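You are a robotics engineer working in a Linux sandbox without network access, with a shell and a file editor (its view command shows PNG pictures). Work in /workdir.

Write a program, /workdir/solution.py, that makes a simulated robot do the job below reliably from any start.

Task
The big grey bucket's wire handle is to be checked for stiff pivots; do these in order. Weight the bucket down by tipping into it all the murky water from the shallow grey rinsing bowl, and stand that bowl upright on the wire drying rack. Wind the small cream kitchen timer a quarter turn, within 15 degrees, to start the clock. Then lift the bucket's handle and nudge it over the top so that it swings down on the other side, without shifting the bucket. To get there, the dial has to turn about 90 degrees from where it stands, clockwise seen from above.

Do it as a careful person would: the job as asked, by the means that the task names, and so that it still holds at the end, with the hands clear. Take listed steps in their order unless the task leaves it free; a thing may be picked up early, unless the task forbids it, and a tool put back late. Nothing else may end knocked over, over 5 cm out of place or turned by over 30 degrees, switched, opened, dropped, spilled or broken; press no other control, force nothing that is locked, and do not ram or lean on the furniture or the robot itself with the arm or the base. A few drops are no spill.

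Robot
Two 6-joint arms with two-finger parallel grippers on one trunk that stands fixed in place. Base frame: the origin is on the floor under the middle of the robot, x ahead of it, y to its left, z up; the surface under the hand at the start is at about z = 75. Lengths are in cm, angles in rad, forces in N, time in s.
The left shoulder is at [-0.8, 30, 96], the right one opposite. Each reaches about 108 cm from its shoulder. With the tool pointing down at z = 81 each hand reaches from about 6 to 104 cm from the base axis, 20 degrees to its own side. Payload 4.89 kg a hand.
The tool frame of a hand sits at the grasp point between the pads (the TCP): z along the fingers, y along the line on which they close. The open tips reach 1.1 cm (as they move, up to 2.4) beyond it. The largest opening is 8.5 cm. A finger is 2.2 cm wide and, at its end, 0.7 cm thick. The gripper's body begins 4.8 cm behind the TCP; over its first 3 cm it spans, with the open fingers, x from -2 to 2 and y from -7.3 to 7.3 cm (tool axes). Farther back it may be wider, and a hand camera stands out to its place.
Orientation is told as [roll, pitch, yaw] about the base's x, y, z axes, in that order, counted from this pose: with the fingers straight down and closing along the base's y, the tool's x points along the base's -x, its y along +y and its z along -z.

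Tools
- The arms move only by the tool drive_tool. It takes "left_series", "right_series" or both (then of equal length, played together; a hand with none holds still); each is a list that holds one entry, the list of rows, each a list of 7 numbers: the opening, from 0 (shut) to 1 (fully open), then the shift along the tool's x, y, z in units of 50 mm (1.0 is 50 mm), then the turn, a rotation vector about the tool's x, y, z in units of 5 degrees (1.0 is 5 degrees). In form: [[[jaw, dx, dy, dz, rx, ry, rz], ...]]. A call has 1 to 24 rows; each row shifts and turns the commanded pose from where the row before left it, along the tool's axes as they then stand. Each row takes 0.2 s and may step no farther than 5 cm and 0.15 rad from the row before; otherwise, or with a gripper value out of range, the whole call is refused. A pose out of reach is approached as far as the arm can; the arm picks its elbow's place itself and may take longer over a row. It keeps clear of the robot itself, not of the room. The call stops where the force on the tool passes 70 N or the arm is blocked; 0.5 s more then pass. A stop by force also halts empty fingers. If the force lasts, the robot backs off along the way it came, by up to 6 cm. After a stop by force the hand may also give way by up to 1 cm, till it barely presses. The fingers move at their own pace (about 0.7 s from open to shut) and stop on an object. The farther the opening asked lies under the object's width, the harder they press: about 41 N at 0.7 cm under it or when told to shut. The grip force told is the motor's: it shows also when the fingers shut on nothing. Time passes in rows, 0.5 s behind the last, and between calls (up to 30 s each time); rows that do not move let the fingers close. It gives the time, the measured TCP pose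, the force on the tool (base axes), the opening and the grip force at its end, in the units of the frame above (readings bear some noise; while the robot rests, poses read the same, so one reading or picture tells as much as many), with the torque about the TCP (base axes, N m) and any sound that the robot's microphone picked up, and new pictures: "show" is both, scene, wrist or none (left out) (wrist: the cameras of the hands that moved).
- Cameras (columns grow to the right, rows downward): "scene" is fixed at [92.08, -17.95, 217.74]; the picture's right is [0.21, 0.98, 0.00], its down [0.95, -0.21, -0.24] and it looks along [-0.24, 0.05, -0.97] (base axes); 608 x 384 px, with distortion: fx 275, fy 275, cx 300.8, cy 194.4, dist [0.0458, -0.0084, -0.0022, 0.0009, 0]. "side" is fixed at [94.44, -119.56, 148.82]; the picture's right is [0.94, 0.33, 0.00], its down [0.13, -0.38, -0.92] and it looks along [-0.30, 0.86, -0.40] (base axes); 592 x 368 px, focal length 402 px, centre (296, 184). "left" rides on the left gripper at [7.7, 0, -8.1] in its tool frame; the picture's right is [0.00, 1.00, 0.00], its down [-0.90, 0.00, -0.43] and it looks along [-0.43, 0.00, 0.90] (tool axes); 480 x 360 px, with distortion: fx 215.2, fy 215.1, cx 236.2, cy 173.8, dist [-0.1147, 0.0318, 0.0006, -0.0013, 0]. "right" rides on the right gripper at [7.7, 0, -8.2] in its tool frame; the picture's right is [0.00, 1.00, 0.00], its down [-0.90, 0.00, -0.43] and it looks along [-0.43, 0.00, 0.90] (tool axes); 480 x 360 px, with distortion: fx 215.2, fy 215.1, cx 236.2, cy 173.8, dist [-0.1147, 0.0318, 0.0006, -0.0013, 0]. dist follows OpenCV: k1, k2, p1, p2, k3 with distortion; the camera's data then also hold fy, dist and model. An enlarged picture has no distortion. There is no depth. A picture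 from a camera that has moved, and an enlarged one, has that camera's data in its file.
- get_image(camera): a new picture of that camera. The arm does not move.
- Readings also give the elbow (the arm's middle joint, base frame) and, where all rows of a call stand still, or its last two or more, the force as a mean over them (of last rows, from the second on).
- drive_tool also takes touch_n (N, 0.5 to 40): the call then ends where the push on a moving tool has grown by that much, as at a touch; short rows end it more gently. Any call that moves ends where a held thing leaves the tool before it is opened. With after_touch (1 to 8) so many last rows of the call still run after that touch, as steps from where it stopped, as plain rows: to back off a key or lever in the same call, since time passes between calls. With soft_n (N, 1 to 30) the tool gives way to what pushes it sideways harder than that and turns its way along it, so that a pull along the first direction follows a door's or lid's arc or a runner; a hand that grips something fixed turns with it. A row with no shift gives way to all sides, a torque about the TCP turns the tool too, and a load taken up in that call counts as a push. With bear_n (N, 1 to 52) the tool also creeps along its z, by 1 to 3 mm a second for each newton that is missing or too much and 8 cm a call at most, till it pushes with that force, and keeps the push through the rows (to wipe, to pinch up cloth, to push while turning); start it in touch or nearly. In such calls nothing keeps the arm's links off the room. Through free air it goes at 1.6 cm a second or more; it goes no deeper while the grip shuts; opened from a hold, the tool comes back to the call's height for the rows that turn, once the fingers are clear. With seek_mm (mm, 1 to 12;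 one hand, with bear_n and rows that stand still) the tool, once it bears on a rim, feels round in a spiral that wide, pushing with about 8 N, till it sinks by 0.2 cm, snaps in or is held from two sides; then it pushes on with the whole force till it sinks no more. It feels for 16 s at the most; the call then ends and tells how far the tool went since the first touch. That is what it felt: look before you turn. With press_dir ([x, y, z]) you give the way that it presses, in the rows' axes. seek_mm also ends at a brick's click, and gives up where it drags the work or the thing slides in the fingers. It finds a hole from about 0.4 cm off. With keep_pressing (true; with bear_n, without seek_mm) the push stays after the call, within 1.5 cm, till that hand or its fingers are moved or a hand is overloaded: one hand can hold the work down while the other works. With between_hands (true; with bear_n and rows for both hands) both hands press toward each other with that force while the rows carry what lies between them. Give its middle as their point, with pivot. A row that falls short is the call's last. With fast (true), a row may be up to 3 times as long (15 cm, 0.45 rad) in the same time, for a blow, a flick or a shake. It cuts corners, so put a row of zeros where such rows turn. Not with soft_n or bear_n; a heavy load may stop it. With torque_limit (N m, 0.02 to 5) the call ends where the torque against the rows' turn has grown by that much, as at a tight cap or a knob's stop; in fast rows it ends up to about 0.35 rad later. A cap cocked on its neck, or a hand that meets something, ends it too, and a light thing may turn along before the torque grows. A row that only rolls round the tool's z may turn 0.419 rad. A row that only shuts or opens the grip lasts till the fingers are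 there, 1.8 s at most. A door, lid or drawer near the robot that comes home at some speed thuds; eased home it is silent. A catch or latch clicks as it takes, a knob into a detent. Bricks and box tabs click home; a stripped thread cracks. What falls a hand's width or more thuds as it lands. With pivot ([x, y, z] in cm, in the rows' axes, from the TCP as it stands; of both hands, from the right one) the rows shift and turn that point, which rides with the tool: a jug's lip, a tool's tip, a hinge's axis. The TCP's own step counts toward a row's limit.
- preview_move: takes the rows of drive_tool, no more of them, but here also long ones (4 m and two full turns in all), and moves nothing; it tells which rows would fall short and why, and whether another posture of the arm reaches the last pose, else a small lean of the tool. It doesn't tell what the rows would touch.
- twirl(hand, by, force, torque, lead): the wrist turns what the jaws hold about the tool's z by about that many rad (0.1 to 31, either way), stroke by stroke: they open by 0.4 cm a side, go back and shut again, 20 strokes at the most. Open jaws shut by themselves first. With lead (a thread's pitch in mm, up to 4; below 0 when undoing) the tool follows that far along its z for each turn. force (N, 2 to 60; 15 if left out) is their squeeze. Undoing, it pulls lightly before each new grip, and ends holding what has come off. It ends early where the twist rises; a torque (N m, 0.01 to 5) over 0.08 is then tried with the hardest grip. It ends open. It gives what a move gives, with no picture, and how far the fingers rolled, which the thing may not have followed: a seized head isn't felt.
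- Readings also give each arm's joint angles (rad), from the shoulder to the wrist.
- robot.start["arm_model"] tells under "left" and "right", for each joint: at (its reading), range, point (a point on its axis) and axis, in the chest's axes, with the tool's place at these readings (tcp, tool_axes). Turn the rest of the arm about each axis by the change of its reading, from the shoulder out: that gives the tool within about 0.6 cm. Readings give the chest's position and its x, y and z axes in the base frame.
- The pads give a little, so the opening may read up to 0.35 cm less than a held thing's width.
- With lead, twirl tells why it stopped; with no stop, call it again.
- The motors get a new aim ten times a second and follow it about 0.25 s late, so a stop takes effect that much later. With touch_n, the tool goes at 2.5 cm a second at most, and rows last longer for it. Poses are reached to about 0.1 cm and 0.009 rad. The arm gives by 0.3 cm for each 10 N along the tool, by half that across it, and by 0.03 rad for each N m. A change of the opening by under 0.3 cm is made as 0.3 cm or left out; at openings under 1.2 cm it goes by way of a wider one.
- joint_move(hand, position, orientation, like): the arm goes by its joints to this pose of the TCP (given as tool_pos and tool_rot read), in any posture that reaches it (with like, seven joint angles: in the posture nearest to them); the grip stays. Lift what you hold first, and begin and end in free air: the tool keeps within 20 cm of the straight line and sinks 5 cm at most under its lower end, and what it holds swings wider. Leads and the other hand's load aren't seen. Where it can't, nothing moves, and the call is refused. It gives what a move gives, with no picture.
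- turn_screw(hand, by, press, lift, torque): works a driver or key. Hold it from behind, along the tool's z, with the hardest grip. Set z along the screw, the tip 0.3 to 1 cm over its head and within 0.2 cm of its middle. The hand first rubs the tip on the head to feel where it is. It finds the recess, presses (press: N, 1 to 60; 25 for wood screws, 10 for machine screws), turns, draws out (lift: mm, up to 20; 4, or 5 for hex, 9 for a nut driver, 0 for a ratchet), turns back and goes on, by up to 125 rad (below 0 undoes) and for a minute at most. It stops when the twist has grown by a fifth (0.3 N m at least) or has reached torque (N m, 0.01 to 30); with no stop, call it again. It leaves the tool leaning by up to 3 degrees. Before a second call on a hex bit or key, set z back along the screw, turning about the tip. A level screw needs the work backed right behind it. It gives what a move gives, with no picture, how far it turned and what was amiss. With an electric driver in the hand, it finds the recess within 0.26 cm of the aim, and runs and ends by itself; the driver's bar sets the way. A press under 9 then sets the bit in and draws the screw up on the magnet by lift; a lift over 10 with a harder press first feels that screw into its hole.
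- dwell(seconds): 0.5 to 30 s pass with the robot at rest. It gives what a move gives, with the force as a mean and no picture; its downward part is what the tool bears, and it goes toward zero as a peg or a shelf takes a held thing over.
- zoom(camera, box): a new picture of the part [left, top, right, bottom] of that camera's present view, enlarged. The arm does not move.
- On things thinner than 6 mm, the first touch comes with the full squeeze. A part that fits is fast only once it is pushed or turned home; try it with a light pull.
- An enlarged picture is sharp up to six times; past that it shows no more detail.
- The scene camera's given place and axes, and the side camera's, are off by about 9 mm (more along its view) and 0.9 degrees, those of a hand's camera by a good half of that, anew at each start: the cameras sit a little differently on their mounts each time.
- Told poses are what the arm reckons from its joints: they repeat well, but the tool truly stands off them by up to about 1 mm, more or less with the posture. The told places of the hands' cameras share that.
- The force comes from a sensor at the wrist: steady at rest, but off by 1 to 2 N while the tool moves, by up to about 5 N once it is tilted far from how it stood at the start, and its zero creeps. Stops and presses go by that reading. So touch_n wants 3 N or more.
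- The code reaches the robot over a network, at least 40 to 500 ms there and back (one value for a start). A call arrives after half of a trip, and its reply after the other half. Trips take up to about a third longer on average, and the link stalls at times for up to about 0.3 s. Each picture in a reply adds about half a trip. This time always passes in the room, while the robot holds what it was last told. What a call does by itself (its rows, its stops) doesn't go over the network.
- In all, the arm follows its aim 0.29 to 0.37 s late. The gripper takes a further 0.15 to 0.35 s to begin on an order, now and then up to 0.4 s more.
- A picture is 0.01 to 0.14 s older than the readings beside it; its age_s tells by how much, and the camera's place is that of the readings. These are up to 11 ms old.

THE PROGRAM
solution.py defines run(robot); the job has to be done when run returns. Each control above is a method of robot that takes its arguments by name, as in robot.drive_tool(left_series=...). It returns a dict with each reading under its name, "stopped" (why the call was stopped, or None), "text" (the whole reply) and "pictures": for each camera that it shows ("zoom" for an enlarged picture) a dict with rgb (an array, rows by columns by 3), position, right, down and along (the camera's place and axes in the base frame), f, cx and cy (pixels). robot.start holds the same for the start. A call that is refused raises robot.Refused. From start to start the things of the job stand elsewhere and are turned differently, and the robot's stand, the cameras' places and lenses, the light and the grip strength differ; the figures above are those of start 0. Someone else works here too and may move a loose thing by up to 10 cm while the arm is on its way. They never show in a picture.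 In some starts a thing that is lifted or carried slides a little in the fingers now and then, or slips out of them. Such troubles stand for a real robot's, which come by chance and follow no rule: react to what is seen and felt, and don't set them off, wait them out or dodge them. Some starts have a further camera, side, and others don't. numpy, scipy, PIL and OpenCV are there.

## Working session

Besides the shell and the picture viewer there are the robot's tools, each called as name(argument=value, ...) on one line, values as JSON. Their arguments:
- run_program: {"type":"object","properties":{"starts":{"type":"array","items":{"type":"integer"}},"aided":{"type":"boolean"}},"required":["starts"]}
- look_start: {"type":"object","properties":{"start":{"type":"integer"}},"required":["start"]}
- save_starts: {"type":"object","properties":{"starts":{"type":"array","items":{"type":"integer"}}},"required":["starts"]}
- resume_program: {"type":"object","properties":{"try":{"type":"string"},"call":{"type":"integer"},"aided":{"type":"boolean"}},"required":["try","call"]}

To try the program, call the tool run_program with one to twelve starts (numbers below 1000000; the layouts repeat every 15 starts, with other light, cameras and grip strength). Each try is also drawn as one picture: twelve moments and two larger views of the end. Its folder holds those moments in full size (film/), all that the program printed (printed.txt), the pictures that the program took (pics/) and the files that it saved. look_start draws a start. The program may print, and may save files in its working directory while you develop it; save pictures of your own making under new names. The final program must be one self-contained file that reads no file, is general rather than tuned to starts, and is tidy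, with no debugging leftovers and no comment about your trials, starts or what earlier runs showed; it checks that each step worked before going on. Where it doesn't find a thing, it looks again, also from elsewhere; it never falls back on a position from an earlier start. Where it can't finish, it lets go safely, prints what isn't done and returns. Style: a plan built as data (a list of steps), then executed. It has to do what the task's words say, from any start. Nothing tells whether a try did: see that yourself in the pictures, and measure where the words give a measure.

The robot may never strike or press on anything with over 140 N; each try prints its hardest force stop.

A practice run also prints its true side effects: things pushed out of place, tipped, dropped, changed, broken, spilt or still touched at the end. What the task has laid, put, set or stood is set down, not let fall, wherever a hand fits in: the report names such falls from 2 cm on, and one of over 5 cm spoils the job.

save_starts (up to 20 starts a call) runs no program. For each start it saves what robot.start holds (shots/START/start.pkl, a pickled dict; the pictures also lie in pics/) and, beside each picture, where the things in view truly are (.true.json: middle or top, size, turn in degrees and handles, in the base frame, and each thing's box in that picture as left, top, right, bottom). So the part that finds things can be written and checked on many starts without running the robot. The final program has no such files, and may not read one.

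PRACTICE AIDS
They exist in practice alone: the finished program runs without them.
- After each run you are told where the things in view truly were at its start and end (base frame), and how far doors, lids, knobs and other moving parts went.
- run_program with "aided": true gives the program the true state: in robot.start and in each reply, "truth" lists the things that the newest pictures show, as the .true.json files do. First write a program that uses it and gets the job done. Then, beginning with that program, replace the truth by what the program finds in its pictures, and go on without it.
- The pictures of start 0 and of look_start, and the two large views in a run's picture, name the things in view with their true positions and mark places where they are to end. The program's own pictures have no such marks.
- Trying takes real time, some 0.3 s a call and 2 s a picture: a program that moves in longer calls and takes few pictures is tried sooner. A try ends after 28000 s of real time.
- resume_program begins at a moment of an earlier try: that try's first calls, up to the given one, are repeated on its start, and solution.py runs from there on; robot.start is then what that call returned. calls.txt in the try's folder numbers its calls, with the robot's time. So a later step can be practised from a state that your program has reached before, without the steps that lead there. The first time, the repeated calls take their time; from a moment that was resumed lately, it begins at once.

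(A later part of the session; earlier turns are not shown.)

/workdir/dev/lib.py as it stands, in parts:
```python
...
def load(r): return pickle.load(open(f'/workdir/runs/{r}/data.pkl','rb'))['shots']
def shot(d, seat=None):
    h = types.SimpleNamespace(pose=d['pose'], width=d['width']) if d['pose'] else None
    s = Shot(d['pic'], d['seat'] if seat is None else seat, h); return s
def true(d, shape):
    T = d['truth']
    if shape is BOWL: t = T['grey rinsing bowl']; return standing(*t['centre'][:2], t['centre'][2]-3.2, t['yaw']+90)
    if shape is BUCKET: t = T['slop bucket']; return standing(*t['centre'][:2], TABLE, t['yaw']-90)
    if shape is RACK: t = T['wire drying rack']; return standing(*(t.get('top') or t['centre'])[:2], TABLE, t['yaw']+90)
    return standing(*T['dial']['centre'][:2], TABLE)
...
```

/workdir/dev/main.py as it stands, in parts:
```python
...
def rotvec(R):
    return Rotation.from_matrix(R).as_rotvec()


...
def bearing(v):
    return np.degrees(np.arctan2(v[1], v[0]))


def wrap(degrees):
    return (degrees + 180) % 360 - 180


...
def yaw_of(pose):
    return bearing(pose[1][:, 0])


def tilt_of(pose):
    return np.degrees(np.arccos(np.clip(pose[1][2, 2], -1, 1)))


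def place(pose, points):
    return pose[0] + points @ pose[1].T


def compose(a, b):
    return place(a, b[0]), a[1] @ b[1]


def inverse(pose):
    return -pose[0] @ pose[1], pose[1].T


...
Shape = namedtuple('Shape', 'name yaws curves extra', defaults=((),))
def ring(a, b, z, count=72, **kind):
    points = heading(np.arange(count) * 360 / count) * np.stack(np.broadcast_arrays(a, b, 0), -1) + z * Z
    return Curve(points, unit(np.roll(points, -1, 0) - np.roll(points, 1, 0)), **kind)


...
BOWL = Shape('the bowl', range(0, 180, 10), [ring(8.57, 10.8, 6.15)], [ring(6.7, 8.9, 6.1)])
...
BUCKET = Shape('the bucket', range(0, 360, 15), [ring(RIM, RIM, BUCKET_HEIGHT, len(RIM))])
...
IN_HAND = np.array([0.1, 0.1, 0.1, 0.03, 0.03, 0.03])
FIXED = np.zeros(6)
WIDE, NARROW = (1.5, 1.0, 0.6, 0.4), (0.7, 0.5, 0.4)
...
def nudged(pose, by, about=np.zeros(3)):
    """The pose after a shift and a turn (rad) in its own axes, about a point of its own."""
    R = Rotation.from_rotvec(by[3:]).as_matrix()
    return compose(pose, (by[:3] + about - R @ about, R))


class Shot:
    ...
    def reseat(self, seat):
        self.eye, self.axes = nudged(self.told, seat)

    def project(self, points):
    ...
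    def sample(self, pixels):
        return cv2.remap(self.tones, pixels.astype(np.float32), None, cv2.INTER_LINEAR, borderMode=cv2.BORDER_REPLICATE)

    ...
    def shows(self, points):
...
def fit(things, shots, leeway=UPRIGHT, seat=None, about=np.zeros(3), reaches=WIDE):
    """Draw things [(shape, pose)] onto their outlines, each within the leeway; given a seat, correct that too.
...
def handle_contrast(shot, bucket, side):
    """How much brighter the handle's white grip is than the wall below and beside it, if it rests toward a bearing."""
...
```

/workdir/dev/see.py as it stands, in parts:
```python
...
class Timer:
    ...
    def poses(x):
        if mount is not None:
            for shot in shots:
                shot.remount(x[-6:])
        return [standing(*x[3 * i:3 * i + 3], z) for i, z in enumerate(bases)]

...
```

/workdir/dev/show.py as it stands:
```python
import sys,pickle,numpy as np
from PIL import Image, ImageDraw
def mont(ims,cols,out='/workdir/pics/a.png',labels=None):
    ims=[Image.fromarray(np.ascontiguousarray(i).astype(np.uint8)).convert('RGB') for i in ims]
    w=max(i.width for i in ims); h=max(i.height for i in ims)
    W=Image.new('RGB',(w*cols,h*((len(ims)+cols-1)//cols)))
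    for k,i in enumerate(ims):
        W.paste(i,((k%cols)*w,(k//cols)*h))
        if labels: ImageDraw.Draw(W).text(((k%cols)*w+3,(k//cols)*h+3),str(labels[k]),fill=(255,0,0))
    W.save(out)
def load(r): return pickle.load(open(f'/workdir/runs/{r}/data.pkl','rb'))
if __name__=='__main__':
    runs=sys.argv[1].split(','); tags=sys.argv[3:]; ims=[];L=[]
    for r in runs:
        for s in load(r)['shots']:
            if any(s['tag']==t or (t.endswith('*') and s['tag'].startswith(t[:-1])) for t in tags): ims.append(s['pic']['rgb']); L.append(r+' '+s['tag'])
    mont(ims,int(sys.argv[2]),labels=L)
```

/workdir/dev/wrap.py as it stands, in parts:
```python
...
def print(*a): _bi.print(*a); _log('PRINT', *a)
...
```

View /workdir/pics/a.png

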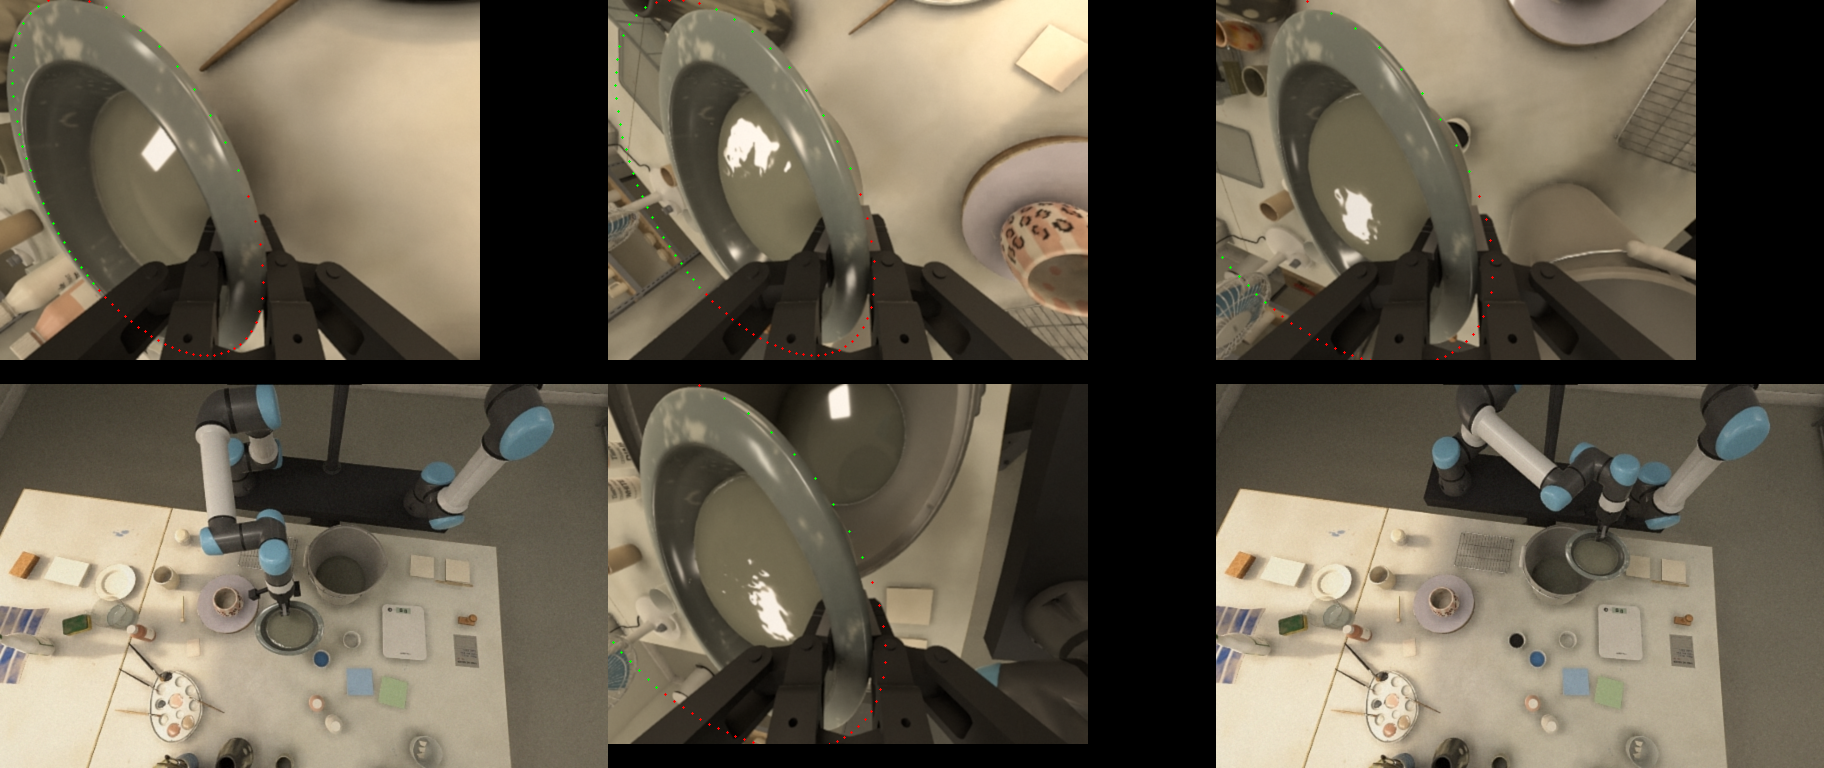

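```bash
cd /workdir/dev; cat > t10.py <<'E'
from lib import *
import glob,sys
from multiprocessing import Pool
runs=[r.split('/')[-1] for r in sorted(glob.glob('../runs/01[2-5]*'))]
def variants():
    o=ring(8.57,10.8,6.15); i=ring(6.7,8.9,6.1)
    return {'outer':Shape('b',(),[o]),'both':Shape('b',(),[o,i]),'both2':Shape('b',(),[o,ring(6.85,9.05,6.25)]),'both3':Shape('b',(),[o,ring(6.55,8.75,6.0)])}
def do(r):
    try: D=load(r)
    except Exception as e: return []
    W=[(n,d) for n,d in enumerate(D) if 'watch_load' in d['tag']]
    if not W: return []
    grasped=W[0][1]['load']; out=[]
    for n,d in W:
        s=shot(d); T=d['truth']['grey rinsing bowl']; res={}
        about,hinge=inverse(grasped)[0],np.r_[0,0,0,grasped[1][0]]
        for k,sh in variants().items():
            rows=[]
            for sag in range(-20,13,4):
                g=nudged(compose(d['pose'],grasped),np.radians(sag)*hinge,about)
                f=fit([(sh,g)],[s],IN_HAND,about=about,reaches=(1.0,0.6,0.4))
                p=f.poses[0]; nv=sum(s.shows(place(p,c.points)).sum() for c in sh.curves)
                ld=compose(inverse(d['pose']),p)
                rv=np.degrees(rotvec(ld[1]@grasped[1].T))
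                rows.append((sag,f.quality[0],nv,np.linalg.norm(place(p,3.2*Z)-T['centre']),tilt_of(p)-T['tilt'],*rv))
            res[k]=np.array(rows)
        out.append((r,n,res))
    return out
if __name__=='__main__':
    with Pool(2) as P: R=sum(P.map(do,runs),[])
    pickle.dump(R,open('t10.pkl','wb')); print(len(R))
E
time OMP_NUM_THREADS=1 python t10.py
```

```text
236
real	2m12.886s
user	3m50.254s
sys	0m0.361s
```

```bash
cd /workdir/dev; cat > t11.py <<'E'
import pickle,numpy as np
np.set_printoptions(precision=2,suppress=True,linewidth=200)
R=pickle.load(open('t10.pkl','rb'))
for k in R[0][2]:
  for name,sc in (('q',lambda a:a[:,1]),('hits',lambda a:a[:,1]*(a[:,2]+10)/ (a[:,2].max()+10))):
   for hi in (4,12):
    E=[];Q=[];M=[];W=[]
    for r,n,res in R:
        a=res[k]; a=a[a[:,0]<=hi]; s=sc(a); b=s.argmax(); E.append(a[b,3]); Q.append(s[b])
        bad=a[:,3]>1.5
        M.append(s[~bad].max()-s[bad].max() if bad.any() and (~bad).any() else -1)
    E=np.array(E);Q=np.array(Q);M=np.array(M)
    print(k,name,hi,'err50/95/max',np.percentile(E,[50,95,100]),'n>1.3',(E>1.3).sum(),'q min/5/50',np.percentile(Q,[0,5,50]),'margin min/5/50',np.percentile(M,[0,5,50]))
S=np.array([res['both'][res['both'][:,3].argmin()] for r,n,res in R])
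print(np.percentile(S[:,5:],[0,5,50,95,100],axis=0))
E
python t11.py
```

```text
outer q 4 err50/95/max [0.26 0.6  2.17] n>1.3 2 q min/5/50 [0.41 0.46 0.6 ] margin min/5/50 [-1.    0.11  0.28]
outer q 12 err50/95/max [0.26 0.65 2.91] n>1.3 3 q min/5/50 [0.41 0.46 0.6 ] margin min/5/50 [-0.15  0.11  0.27]
outer hits 4 err50/95/max [0.26 0.89 2.37] n>1.3 8 q min/5/50 [0.29 0.35 0.51] margin min/5/50 [-1.    0.01  0.21]
outer hits 12 err50/95/max [0.26 0.89 2.37] n>1.3 8 q min/5/50 [0.29 0.35 0.51] margin min/5/50 [-0.06  0.03  0.21]
both q 4 err50/95/max [0.28 0.92 2.44] n>1.3 7 q min/5/50 [0.37 0.41 0.52] margin min/5/50 [-0.07  0.03  0.16]
both q 12 err50/95/max [0.3  1.38 2.44] n>1.3 15 q min/5/50 [0.38 0.42 0.52] margin min/5/50 [-0.07  0.01  0.14]
both hits 4 err50/95/max [0.27 0.86 3.  ] n>1.3 6 q min/5/50 [0.27 0.35 0.45] margin min/5/50 [-0.04  0.01  0.12]
both hits 12 err50/95/max [0.28 0.86 3.  ] n>1.3 6 q min/5/50 [0.27 0.35 0.45] margin min/5/50 [-0.04  0.01  0.12]
both2 q 4 err50/95/max [0.37 0.75 2.28] n>1.3 1 q min/5/50 [0.42 0.47 0.58] margin min/5/50 [-0.06  0.09  0.22]
both2 q 12 err50/95/max [0.37 0.8  2.28] n>1.3 3 q min/5/50 [0.42 0.47 0.58] margin min/5/50 [-0.06  0.08  0.19]
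both2 hits 4 err50/95/max [0.37 0.82 2.28] n>1.3 5 q min/5/50 [0.31 0.37 0.52] margin min/5/50 [-0.06  0.05  0.19]
both2 hits 12 err50/95/max [0.37 0.82 2.28] n>1.3 5 q min/5/50 [0.31 0.37 0.52] margin min/5/50 [-0.06  0.05  0.19]
both3 q 4 err50/95/max [0.38 0.85 2.26] n>1.3 2 q min/5/50 [0.33 0.41 0.51] margin min/5/50 [-1.    0.05  0.16]
both3 q 12 err50/95/max [0.38 1.05 2.26] n>1.3 5 q min/5/50 [0.33 0.41 0.51] margin min/5/50 [-0.03  0.04  0.16]
both3 hits 4 err50/95/max [0.37 0.91 2.26] n>1.3 5 q min/5/50 [0.31 0.35 0.44] margin min/5/50 [-1.    0.03  0.12]
both3 hits 12 err50/95/max [0.37 0.91 2.26] n>1.3 5 q min/5/50 [0.31 0.35 0.44] margin min/5/50 [-0.05  0.03  0.13]
[[-15.04  -2.25  -2.21]
 [ -6.12  -1.51  -1.44]
 [  0.38   0.23  -0.1 ]
 [  3.1    2.5    1.4 ]
 [  5.85   5.17   8.78]]
```

```bash
cd /workdir/dev; cat > t12.py <<'E'
import pickle,numpy as np
np.set_printoptions(precision=2,suppress=True,linewidth=200)
R=pickle.load(open('t10.pkl','rb'))
last=None
for r,n,res in R:
    a=res['outer']; b=res['both2']
    i=a[:,1].argmax(); j=b[:,1].argmax()
    if r!=last: print(); print(r,end=': '); last=r
    print('%d:%.0f'%(n,a[i,5]),end='')
    if a[i,3]>0.9 or b[j,3]>0.9: print('[e%.1f/%.1f]'%(a[i,3],b[j,3]),end='')
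    print(end=' ')
E
python t12.py
```

```text
012_start28: 9:-1 10:-1 11:-2 13:-2 14:-1 15:-1 16:-3 17:-1 18:-1 19:-1 20:-1 
012_start29: 14:1 15:1 16:0 18:1 19:-1 20:0 21:1 22:0 23:1 24:0 25:1 
013_start30: 9:2 10:-1 11:-1 13:-0 15:-4 16:-4 17:-4 18:-4 19:-4 20:-4 21:-4 
013_start31: 9:2 10:2 11:1 13:2 15:2 16:2 17:2 18:2 19:2 20:1 21:2 
013_start35: 9:-1 10:-1 11:-1 13:-6 15:-5 16:-2 17:-1 18:-4 19:-5[e0.2/2.3] 20:-5 21:-5 
013_start38: 9:1 10:1 11:1 13:1 15:1 16:1 17:1 18:1 19:1 20:1 21:1 
014_start32: 9:2 10:1 11:7 13:0 15:2 16:1 17:1 18:-2 19:-2 20:-2 21:-2 
014_start33: 14:0 15:1 16:0 18:-0 20:-0 21:1 22:-1 23:-0[e0.2/0.9] 24:1 25:-1 26:0[e0.5/1.4] 
014_start34: 9:0 10:2 11:1 13:-6 15:-6 16:-5[e0.3/1.0] 17:-5[e0.2/1.1] 18:-8 19:-6 20:-4 21:-5 
014_start36: 14:2 15:1 16:0 18:-0 20:1 21:0 22:0 23:1 24:0 25:0 26:1 
014_start37: 9:-2[e0.1/1.6] 10:-1 11:-1 13:-1 15:0 16:0 17:-1 18:0 19:-1 20:-1 21:1 
014_start39: 9:2 10:-0 11:-0 13:-3 15:-1 16:2 17:0 18:1 19:1 20:1 21:1 
014_start40: 9:-1 10:-2 11:-3 13:-7 15:-8 16:-6 17:-6[e0.3/1.1] 18:-6 19:-6 20:-4 21:-4 
014_start41: 9:1 10:1 11:1 13:-5 15:-5 16:-3 17:-4 18:-5 19:-3 20:-3 21:-4 
014_start42: 9:1 10:-0 11:-5 13:-7 15:-4 16:-2 17:-3 18:-4 19:-3 20:-4 21:-4 
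014_start53: 9:1 10:1 11:1 13:1 15:1 16:1 17:1 18:-1 19:1 20:0 21:0 
015_start40: 10:2 11:13[e2.9/0.5] 12:-6 14:-4 16:-4[e1.1/0.8] 17:2 18:-0 19:0 20:1 21:-11[e2.2/0.4] 22:2 23:2 
015_start41: 10:1 11:-4 12:-5 14:-5 16:-5 17:-4 18:-4 19:-4 20:-4 21:-3 22:-4 23:-4 
015_start43: 10:3[e0.9/0.2] 11:1 12:-0 14:-0 16:2 17:0 18:-1 19:-0 20:-0 21:0 22:1 23:1 
015_start44: 10:0 11:-1 12:-1 14:13[e2.7/0.1] 16:-4 17:-3 18:-4[e0.5/0.9] 19:-4 20:-1 21:-2 22:-2 23:-3 
015_start53: 10:2 11:1 12:1 14:2 16:-1 17:1 18:1 19:1 20:1 21:1 22:1 23:1 
```

```bash
cd /workdir/dev; cat > t13.py <<'E'
from lib import *
import glob,sys
from multiprocessing import Pool
runs=[r.split('/')[-1] for r in sorted(glob.glob('../runs/01[2-5]*'))]
def do(r):
    try: D=load(r)
    except Exception as e: return []
    W=[(n,d) for n,d in enumerate(D) if 'watch_load' in d['tag']]
    if not W: return []
    grasped=W[0][1]['load']; out=[]
    for n,d in W:
        s=shot(d); T=d['truth']['grey rinsing bowl']
        about,hinge=inverse(grasped)[0],np.r_[0,0,0,grasped[1][0]]
        rows=[]
        for sag in range(-20,13,4):
            g=nudged(compose(d['pose'],grasped),np.radians(sag)*hinge,about)
            f=fit([(BOWL,g)],[s],IN_HAND,about=about,reaches=(1.0,0.6,0.4)); p=f.poses[0]
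            rows.append((sag,f.quality[0],np.linalg.norm(place(p,3.2*Z)-T['centre']),p))
        out.append((r,n,rows))
    return out
if __name__=='__main__':
    with Pool(2) as P: R=sum(P.map(do,runs),[])
    pickle.dump(R,open('t13.pkl','wb')); print(len(R))
E
OMP_NUM_THREADS=1 python t13.py
cat > t14.py <<'E'
from lib import *
R=pickle.load(open('t13.pkl','rb')); C={}
def S(r,n):
    if r not in C: C.clear(); C[r]=load(r)
    return C[r][n]
def colour(s,p,ref,sig,wl):
    inner,outer=(place(p,ring(8.57+o,10.8+o,z).points) for o,z in ((-0.7,6.3),(0.6,6.15)))
    ok=s.shows(inner)&s.shows(outer)
    if ok.sum()<4: return 0
    def like(P):
        t=s.sample(s.project(P[ok])[None])[0]-ref; m=t.mean(-1,keepdims=True)
        return np.exp(-(np.linalg.norm(t-m,axis=-1)/sig)**2-(m[:,0]*wl)**2)
    return (like(inner)-like(outer)).sum()/(ok.sum()+10)
out={}
for r,n,rows in R:
    d=S(r,n); s=shot(d)
    p0=compose(d['pose'],d['load']); P=place(p0,ring(7.7,9.9,6.3).points); ok=s.shows(P)&(np.linalg.norm(P-d['pose'][0],axis=1)<12)
    ref=np.median(s.sample(s.project(P[ok])[None])[0],0)
    for sig in (0.03,0.05,0.08):
        for wl in (0,1,2):
            out.setdefault((sig,wl),[]).append([(a[0],a[1],a[2],colour(s,a[3],ref,sig,wl)) for a in rows])
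pickle.dump(out,open('t14.pkl','wb'))
for k,A in out.items():
    A=np.array(A)
    for w in (0,0.5,1,2):
      for hi in (12,):
        a=A[:,A[0,:,0]<=hi]; sc=a[...,1]+w*a[...,3]; E=a[np.arange(len(a)),sc.argmax(1),2]
        M=np.where(a[...,2]<1.5,sc,-9).max(1)-np.where(a[...,2]>=1.5,sc,-9).max(1)
        print(k,w,hi,np.percentile(E,[50,95,100]),(E>1.3).sum(),'margin',np.percentile(M,[0,1,5,50])/(1+w*.5))
E
python t14.py
```

```text
236
(0.03, 0) 0 12 [0.26 0.65 2.91] 3 margin [-0.15  0.01  0.11  0.27]
(0.03, 0) 0.5 12 [0.25 0.62 2.91] 1 margin [-0.13  0.02  0.11  0.29]
(0.03, 0) 1 12 [0.26 0.65 1.84] 2 margin [-0.13  0.01  0.09  0.29]
(0.03, 0) 2 12 [0.26 0.9  2.26] 6 margin [-0.17 -0.02  0.04  0.29]
(0.03, 1) 0 12 [0.26 0.65 2.91] 3 margin [-0.15  0.01  0.11  0.27]
(0.03, 1) 0.5 12 [0.26 0.62 2.91] 1 margin [-0.13  0.02  0.11  0.29]
(0.03, 1) 1 12 [0.26 0.64 1.84] 2 margin [-0.14  0.02  0.1   0.29]
(0.03, 1) 2 12 [0.26 0.9  2.26] 6 margin [-0.17 -0.01  0.06  0.29]
(0.03, 2) 0 12 [0.26 0.65 2.91] 3 margin [-0.15  0.01  0.11  0.27]
(0.03, 2) 0.5 12 [0.26 0.64 2.91] 1 margin [-0.14  0.02  0.11  0.28]
(0.03, 2) 1 12 [0.26 0.69 1.84] 2 margin [-0.14  0.02  0.1   0.28]
(0.03, 2) 2 12 [0.26 0.82 2.26] 5 margin [-0.18 -0.02  0.07  0.28]
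(0.05, 0) 0 12 [0.26 0.65 2.91] 3 margin [-0.15  0.01  0.11  0.27]
(0.05, 0) 0.5 12 [0.25 0.58 2.91] 1 margin [-0.11  0.04  0.11  0.28]
(0.05, 0) 1 12 [0.25 0.64 1.84] 3 margin [-0.12  0.02  0.09  0.27]
(0.05, 0) 2 12 [0.26 0.75 2.26] 5 margin [-0.14 -0.01  0.05  0.27]
(0.05, 1) 0 12 [0.26 0.65 2.91] 3 margin [-0.15  0.01  0.11  0.27]
(0.05, 1) 0.5 12 [0.25 0.6  2.91] 1 margin [-0.12  0.03  0.11  0.28]
(0.05, 1) 1 12 [0.26 0.65 1.84] 3 margin [-0.13  0.03  0.1   0.29]
(0.05, 1) 2 12 [0.26 0.78 2.26] 5 margin [-0.15 -0.    0.06  0.28]
(0.05, 2) 0 12 [0.26 0.65 2.91] 3 margin [-0.15  0.01  0.11  0.27]
(0.05, 2) 0.5 12 [0.26 0.6  2.91] 1 margin [-0.13  0.02  0.1   0.28]
(0.05, 2) 1 12 [0.26 0.66 1.84] 2 margin [-0.15  0.02  0.1   0.29]
(0.05, 2) 2 12 [0.26 0.79 2.26] 5 margin [-0.18 -0.01  0.08  0.28]
(0.08, 0) 0 12 [0.26 0.65 2.91] 3 margin [-0.15  0.01  0.11  0.27]
(0.08, 0) 0.5 12 [0.25 0.58 2.91] 1 margin [-0.1   0.04  0.1   0.26]
(0.08, 0) 1 12 [0.25 0.58 1.55] 2 margin [-0.08  0.04  0.09  0.25]
(0.08, 0) 2 12 [0.26 0.65 2.26] 3 margin [-0.09  0.01  0.07  0.23]
(0.08, 1) 0 12 [0.26 0.65 2.91] 3 margin [-0.15  0.01  0.11  0.27]
(0.08, 1) 0.5 12 [0.26 0.58 2.91] 1 margin [-0.11  0.04  0.1   0.27]
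(0.08, 1) 1 12 [0.25 0.58 1.55] 1 margin [-0.1   0.02  0.09  0.26]
(0.08, 1) 2 12 [0.26 0.66 2.26] 4 margin [-0.11  0.01  0.08  0.25]
(0.08, 2) 0 12 [0.26 0.65 2.91] 3 margin [-0.15  0.01  0.11  0.27]
(0.08, 2) 0.5 12 [0.26 0.6  2.91] 1 margin [-0.13  0.03  0.1   0.27]
(0.08, 2) 1 12 [0.26 0.65 1.84] 2 margin [-0.13  0.01  0.1   0.27]
(0.08, 2) 2 12 [0.26 0.8  2.26] 6 margin [-0.14 -0.01  0.08  0.27]
```

```bash
cd /workdir/dev; cat > t15.py <<'E'
import pickle,numpy as np
np.set_printoptions(precision=2,suppress=True,linewidth=200)
R=pickle.load(open('t10.pkl','rb'))
for k in ('outer','both2','both3','mix'):
  for pw in (0,0.25,0.5):
   for thr in (0.3,0.4):
    E=[];M=[];last=None
    for r,n,res in R:
        if r!=last: prev=np.zeros(3); last=r
        a=res['outer' if k=='mix' else k].copy()
        if k=='mix': a[:,1]=(a[:,1]+res['both2'][:,1])/2
        a=a[a[:,0]<=4]
        s=a[:,1]-pw*np.radians(np.linalg.norm(a[:,5:]-prev,axis=1)); b=s.argmax()
        if a[b,1]>thr: prev=a[b,5:]
        E.append(a[b,3]); bad=a[:,3]>1.5
        M.append(s[~bad].max()-s[bad].max() if bad.any() and (~bad).any() else 1)
    E=np.array(E)
    print(k,pw,thr,np.percentile(E,[50,95,100]),(E>1.3).sum(),np.percentile(M,[0,1,5,50]))
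E
python t15.py
```

```text
outer 0 0.3 [0.26 0.6  2.17] 2 [-0.07  0.08  0.13  0.29]
outer 0 0.4 [0.26 0.6  2.17] 2 [-0.07  0.08  0.13  0.29]
outer 0.25 0.3 [0.25 0.54 1.55] 1 [-0.06  0.1   0.18  0.35]
outer 0.25 0.4 [0.25 0.54 1.55] 1 [-0.06  0.1   0.18  0.35]
outer 0.5 0.3 [0.25 0.54 1.55] 1 [-0.05  0.12  0.24  0.4 ]
outer 0.5 0.4 [0.25 0.54 1.55] 1 [-0.05  0.12  0.24  0.4 ]
both2 0 0.3 [0.37 0.75 2.28] 1 [-0.06  0.06  0.09  0.22]
both2 0 0.4 [0.37 0.75 2.28] 1 [-0.06  0.06  0.09  0.22]
both2 0.25 0.3 [0.37 0.75 2.28] 1 [-0.05  0.09  0.11  0.27]
both2 0.25 0.4 [0.37 0.75 2.28] 1 [-0.05  0.09  0.11  0.27]
both2 0.5 0.3 [0.37 0.75 2.28] 1 [-0.03  0.1   0.14  0.31]
both2 0.5 0.4 [0.37 0.75 2.28] 1 [-0.03  0.1   0.14  0.31]
both3 0 0.3 [0.38 0.85 2.26] 2 [-0.04  0.02  0.05  0.16]
both3 0 0.4 [0.38 0.85 2.26] 2 [-0.04  0.02  0.05  0.16]
both3 0.25 0.3 [0.37 0.76 1.28] 0 [0.03 0.05 0.1  0.22]
both3 0.25 0.4 [0.37 0.75 1.28] 0 [0.03 0.05 0.09 0.22]
both3 0.5 0.3 [0.36 0.75 1.28] 0 [0.03 0.09 0.14 0.27]
both3 0.5 0.4 [0.37 0.76 1.28] 0 [0.03 0.08 0.14 0.27]
mix 0 0.3 [0.26 0.56 1.55] 1 [-0.14  0.12  0.16  0.28]
mix 0 0.4 [0.26 0.56 1.55] 1 [-0.14  0.12  0.16  0.28]
mix 0.25 0.3 [0.26 0.56 1.55] 1 [-0.14  0.14  0.21  0.34]
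mix 0.25 0.4 [0.26 0.56 1.55] 1 [-0.14  0.14  0.21  0.34]
mix 0.5 0.3 [0.26 0.56 1.55] 1 [-0.13  0.18  0.24  0.4 ]
mix 0.5 0.4 [0.26 0.56 1.55] 1 [-0.13  0.18  0.24  0.4 ]
```

```bash
cd /workdir/runs; for r in 01[3-5]*; do echo -n "$r "; grep "dwell\|ml poured" $r/log.txt | sed 's/.*dwell//; s/.*PRINT bowl tipped to//' | tr '\n' ' '; echo; done
```

```text
013_start30  [0.0, -1.7, -3.8]  [0.9, 0.9, 0.0]  [0.8, 0.7, -0.1]  [0.5, -0.7, -0.2]  105 degrees, about 360 ml poured 
013_start31  [2.7, 0.1, -4.9]  [1.4, -1.2, -7.1]  [1.5, -1.2, -7.4]  [1.5, -1.0, -7.3]  [2.1, 0.6, -1.3]  105 degrees, about 360 ml poured 
013_start35  [0.5, 0.7, -4.1]  [-2.8, 0.3, 0.2]  [-2.8, 0.5, 0.2]  [0.0, 0.9, -0.5]  105 degrees, about 360 ml poured 
013_start38  [0.4, 0.1, -3.9]  [-0.8, -1.7, -0.5]  [-0.7, -1.4, -0.6]  [-0.1, 0.3, -0.5]  105 degrees, about 340 ml poured 
014_start32  [0.6, -0.4, -3.7]  [-0.1, 1.1, 2.2]  [0.0, 1.0, 2.3]  [0.3, 0.0, 0.0]  105 degrees, about 370 ml poured 
014_start33  [-0.2, -0.8, -3.6]  [0.9, 5.0, -3.2]  [0.8, 5.2, -3.3]  [-0.2, -0.4, 0.1]  106 degrees, about 370 ml poured 
014_start34  [0.2, -2.5, -3.1]  [-0.2, -2.5, 6.0]  [-0.3, -2.7, 5.9]  [0.1, -2.3, 1.1]  105 degrees, about 420 ml poured 
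014_start36  [-1.3, -1.5, -2.9]  [0.1, -3.6, 1.7]  [0.1, -3.5, 1.8]  [-1.0, -0.3, -0.2]  105 degrees, about 270 ml poured 
014_start37  [0.1, -1.4, -3.4]  [0.3, 1.5, -1.3]  [0.2, 1.3, -1.6]  [0.2, 1.4, -1.5]  [0.3, -1.5, -0.4]  105 degrees, about 300 ml poured 
014_start39  [-0.5, -0.5, -3.6]  [1.6, 2.9, 0.8]  [1.7, 2.9, 0.9]  [-0.4, 0.9, -0.4]  106 degrees, about 320 ml poured 
014_start40  [0.6, -0.8, -3.4]  [0.1, 1.7, -8.2]  [0.0, 1.8, -8.1]  [0.1, -1.3, -0.3]  105 degrees, about 310 ml poured 
014_start41  [0.6, -0.3, -3.7]  [1.8, 0.6, -3.6]  [1.9, 0.3, -3.8]  [0.8, 0.0, -0.3]  103 degrees, about 340 ml poured 
014_start42  [-0.5, 0.4, -3.7]  [-4.8, 2.3, -6.0]  [-4.9, 2.3, -6.3]  [-4.4, 2.2, -6.2]  [-0.5, 0.9, -0.3]  106 degrees, about 340 ml poured 
014_start53  [-0.9, -1.3, -1.8]  [-4.6, 1.2, -0.2]  [-5.1, 1.5, -0.8]  [-4.8, 1.3, -0.4]  [-4.5, 1.7, -0.5]  [-2.0, -1.1, 1.1]  105 degrees, about 290 ml poured 
015_start40  [0.1, -2.6, 2.4]  [-0.7, 2.3, -8.4]  [-0.9, 2.3, -8.6]  [0.1, -0.7, -0.4]  106 degrees, about -280 ml poured 
015_start41  [0.9, 0.7, -4.2]  [1.7, 0.3, -4.1]  [2.0, 0.2, -4.1]  [1.3, -0.3, -1.1]  106 degrees, about 310 ml poured 
015_start43  [-0.9, -0.5, -4.1]  [1.1, 0.0, -1.2]  [1.2, 0.0, -1.2]  [-0.9, -0.6, -0.1]  108 degrees, about 400 ml poured 
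015_start44  [0.0, -0.5, -3.1]  [1.3, 0.6, -1.9]  [1.0, 0.5, -1.7]  [-0.3, -0.2, 0.3]  106 degrees, about 340 ml poured 
015_start53  [-0.9, -1.2, -2.2]  [-4.3, 1.7, -0.1]  [-4.3, 1.5, -0.2]  [-0.8, 0.0, 1.2]  105 degrees, about 340 ml poured 
```

```bash
cd /workdir/runs; grep -l "timer is out of reach" 015*/log.txt; f=$(grep -l "timer is out of reach" 015*/log.txt | head -1); grep -n "FAKE timer" -A24 $f | cut -c1-220; grep -n "dial\b" $(dirname $f)/*.txt | head -5 | cut -c1-300; ls $(dirname $f)
```

```text
015_start43/log.txt
64: 168.3 FAKE timer 125.26488598302711 9.265550537578825 -7.381469455291496
65- 168.3 == wind the timer a quarter turn
66- 168.3   preview: right hand would fall short: row 2, 3, 4, 5, 6, 7 (row 2: joint 6 at its end (1 is at the shoulder); short by 5.1 cm and
67- 168.3   preview: right hand would fall short: row 6, 7 (row 6: the arm would meet the robot's body; short by 1.5 cm and 0.0 rad; no clear
68- 168.3   preview: right hand would fall short: row 6, 7 (row 6: the arm would meet the robot's body; short by 1.5 cm and 0.0 rad; no clear
69- 168.3   preview: right hand would fall short: row 2, 3, 4, 6, 7 (row 2: joint 6 at its end (1 is at the shoulder); short by 6.1 cm and 1.
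70- 168.3   preview: right hand would fall short: row 2, 3, 4, 5, 6, 7 (row 2: joint 6 at its end (1 is at the shoulder); short by 6.1 cm and
71- 168.3   preview: right hand would fall short: row 6, 7 (row 6: the arm would meet the robot's body; short by 1.5 cm and 0.0 rad; no clear
72- 168.3   preview: right hand would fall short: row 6, 7 (row 6: the arm would meet the robot's body; short by 1.5 cm and 0.0 rad; no clear
73- 168.3   preview: right hand would fall short: row 2, 3, 4, 6, 7 (row 2: joint 6 at its end (1 is at the shoulder); short by 6.1 cm and 1.
74- 168.3   preview: right hand would fall short: row 6, 7 (row 6: the arm would meet the robot's body; short by 1.5 cm and 0.0 rad; no clear
75- 168.3   preview: right hand would fall short: row 2, 3, 6, 7 (row 2: joint 6 at its end (1 is at the shoulder); short by 6.1 cm and 2.025
76- 168.3   preview: right hand would fall short: row 2, 3, 4, 5, 6, 7 (row 2: joint 6 at its end (1 is at the shoulder); short by 6.1 cm and
77- 168.3   preview: right hand would fall short: row 6, 7 (row 6: the arm would meet the robot's body; short by 1.5 cm and 0.0 rad; no clear
78- 168.3   preview: right hand would fall short: row 2, 3, 4, 5, 6, 7 (row 2: joint 6 at its end (1 is at the shoulder); short by 6.1 cm and
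79- 168.3   preview: right hand would fall short: row 6, 7 (row 6: the arm would meet the robot's body; short by 1.5 cm and 0.0 rad; no clear
80- 168.3   preview: right hand would fall short: row 6, 7 (row 6: the arm would meet the robot's body; short by 1.5 cm and 0.0 rad; no clear
81- 168.3   preview: right hand would fall short: row 2, 3, 4, 6, 7 (row 2: joint 6 at its end (1 is at the shoulder); short by 6.1 cm and 1.
82- 168.3 PRINT wind the timer a quarter turn: the timer is out of reach
83- 168.3 == end False cpu 0.0 w 8.52
84- 168.3 FAKE bucket 319.4238390349458 4.791331273213341 0.45437608374346183
85- 168.3 == step back
86- 178.7 == end True cpu 0.0 w 8.52
87- 178.7 == wind the timer a quarter turn
88- 178.7   preview: right hand would fall short: row 2, 3, 4 (row 2: joint 6 at its end (1 is at the shoulder); short by 3.7 cm and 0.105 ra
015_start43/log.txt:47: 137.3 == find the timer and read its dial
015_start43/log.txt:103: 222.5 PRINT dial turned by 96 degrees
015_start43/printed.txt:3:dial turned by 96 degrees
calls.txt
data.pkl
film
film.png
log.txt
pics
printed.txt
solution.py
```

```bash
cd /workdir/dev; cat > t16.py <<'E'
from lib import *
import glob
runs=[r.split('/')[-1] for r in sorted(glob.glob('../runs/01[3-5]*'))]
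for r in runs:
    D=load(r); o=[r]
    for n,d in enumerate(D):
        if 'see_handle' not in d['tag']: continue
        b=true(d,BUCKET); s=shot(d); res=[]
        side0=bearing(s.eye-b[0]); y=yaw_of(b); side=y if abs(wrap(y-side0))<90 else y+180
        for reaches in (None,NARROW,WIDE,(2.5,1.5,1.0,0.6,0.4)):
            s.reseat(d['seat'])
            q=fit([(BUCKET,b)],[s],FIXED,d['seat'],reaches=reaches).quality[0] if reaches else 0
            c=max(handle_contrast(s,b,a) for a in side+np.arange(-12,12.1,1))
            res.append('%.2f/%.2f'%(q,c))
        o.append(('R' if d['seat'].any() else 'L')+' '+' '.join(res))
    print(' | '.join(o))
E
python t16.py
```

```text
013_start30 | R 0.00/0.37 0.64/0.50 0.39/0.37 0.44/0.32 | L 0.00/0.23 0.56/0.36 0.71/0.33 0.65/0.33
013_start31 | R 0.00/0.38 0.73/0.43 0.76/0.43 0.79/0.43 | L 0.00/0.34 0.76/0.35 0.70/0.35 0.72/0.35
013_start35 | R 0.00/0.36 0.74/0.35 0.77/0.35 0.73/0.35 | L 0.00/0.40 0.70/0.37 0.75/0.37 0.74/0.36
013_start38 | R 0.00/0.33 0.76/0.29 0.73/0.29 0.78/0.28 | R 0.00/-0.10 0.70/-0.10 0.70/-0.10 0.68/-0.10 | R 0.00/-0.08 0.73/-0.08 0.67/-0.08 0.67/-0.08 | R 0.00/-0.07 0.72/-0.07 0.73/-0.07 0.70/-0.07 | R 0.00/-0.11 0.83/-0.10 0.75/-0.10 0.76/-0.10 | R 0.00/-0.09 0.74/-0.09 0.74/-0.09 0.77/-0.09 | R 0.00/-0.09 0.76/-0.09 0.79/-0.08 0.78/-0.08 | R 0.00/-0.06 0.74/-0.06 0.69/-0.06 0.70/-0.07 | R 0.00/-0.11 0.78/-0.08 0.80/-0.08 0.65/-0.08
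014_start32 | R 0.00/0.40 0.73/0.40 0.72/0.40 0.73/0.40 | L 0.00/-0.05 0.60/0.07 0.61/0.39 0.66/0.39
014_start33 | R 0.00/0.40 0.77/0.39 0.80/0.39 0.80/0.39 | L 0.00/0.36 0.60/0.39 0.72/0.40 0.73/0.40
014_start34 | R 0.00/0.42 0.74/0.41 0.75/0.41 0.72/0.42 | L 0.00/0.31 0.67/0.40 0.74/0.36 0.65/0.33
014_start36 | R 0.00/0.31 0.69/0.31 0.66/0.31 0.68/0.31 | L 0.00/0.42 0.70/0.39 0.70/0.39 0.71/0.38
014_start37 | R 0.00/0.36 0.75/0.42 0.72/0.42 0.51/0.32 | L 0.00/0.26 0.67/0.33 0.66/0.29 0.64/0.29
014_start39 | R 0.00/0.40 0.76/0.40 0.68/0.30 0.66/0.20 | L 0.00/-0.07 0.72/0.34 0.67/0.33 0.71/0.33
014_start40 | R 0.00/0.37 0.64/0.42 0.69/0.42 0.68/0.42 | L 0.00/0.29 0.39/0.34 0.63/0.43 0.63/0.42
014_start41 | R 0.00/0.35 0.71/0.35 0.70/0.35 0.54/0.24 | L 0.00/0.33 0.72/0.37 0.76/0.34 0.76/0.35
014_start42 | R 0.00/0.38 0.72/0.41 0.77/0.41 0.58/0.33 | L 0.00/0.38 0.70/0.37 0.69/0.36 0.74/0.36
014_start53 | R 0.00/-0.02 0.62/-0.02 0.56/-0.02 0.53/-0.02 | R 0.00/0.00 0.61/0.00 0.61/0.00 0.61/0.00 | R 0.00/0.00 0.49/0.00 0.51/0.00 0.51/0.00 | R 0.00/0.00 0.68/0.00 0.73/0.00 0.68/0.00 | R 0.00/0.00 0.60/0.00 0.63/0.00 0.60/0.00 | R 0.00/0.00 0.54/0.00 0.53/0.00 0.53/0.00 | R 0.00/0.00 0.60/0.00 0.52/0.00 0.52/0.00 | R 0.00/0.01 0.68/0.01 0.71/0.01 0.18/0.01 | R 0.00/0.06 0.66/0.00 0.69/0.00 0.69/0.00 | R 0.00/0.12 0.49/0.31 0.43/0.22 0.44/0.22 | R 0.00/0.00 0.57/0.11 0.52/0.11 0.41/0.26 | R 0.00/-0.05 0.70/-0.05 0.68/-0.05 0.72/-0.05 | R 0.00/0.00 0.66/0.00 0.59/0.00 0.59/0.00 | R 0.00/0.00 0.65/0.00 0.65/0.00 0.63/0.00 | R 0.00/0.00 0.66/0.00 0.63/0.00 0.66/0.00 | R 0.00/-0.16 0.64/-0.01 0.55/-0.01 0.49/0.00 | R 0.00/0.07 0.58/0.00 0.52/0.09 0.53/0.00 | R 0.00/0.00 0.55/0.00 0.62/0.00 0.45/0.00 | R 0.00/0.00 0.48/0.00 0.48/0.01 0.48/0.02
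015_start40 | R 0.00/0.41 0.76/0.44 0.72/0.44 0.70/0.44 | L 0.00/0.31 0.44/0.36 0.64/0.41 0.63/0.41
015_start41 | R 0.00/0.35 0.72/0.36 0.70/0.36 0.70/0.36 | L 0.00/0.34 0.71/0.35 0.73/0.35 0.70/0.34
015_start43 | R 0.00/0.43 0.76/0.41 0.74/0.41 0.71/0.41 | L 0.00/0.15 0.47/0.32 0.51/0.40 0.49/0.40
015_start44 | R 0.00/0.45 0.68/0.44 0.40/0.40 0.45/0.35 | L 0.00/0.18 0.40/0.38 0.68/0.37 0.72/0.35
015_start53 | R 0.00/0.22 0.72/0.38 0.74/0.38 0.36/-0.09 | R 0.00/0.18 0.63/0.32 0.61/0.32 0.31/0.00 | R 0.00/-0.03 0.48/-0.03 0.50/-0.03 0.24/0.00 | R 0.00/0.06 0.46/0.07 0.45/0.09 0.54/0.02 | R 0.00/-0.04 0.67/-0.04 0.67/-0.04 0.69/-0.04 | R 0.00/-0.05 0.61/-0.05 0.64/-0.04 0.63/-0.04 | R 0.00/-0.04 0.61/-0.05 0.59/-0.05 0.61/-0.05 | R 0.00/0.21 0.71/0.35 0.71/0.34 0.40/-0.09 | R 0.00/0.24 0.69/0.36 0.69/0.36 0.30/-0.08 | R 0.00/0.40 0.66/0.40 0.65/0.40 0.61/0.40
```

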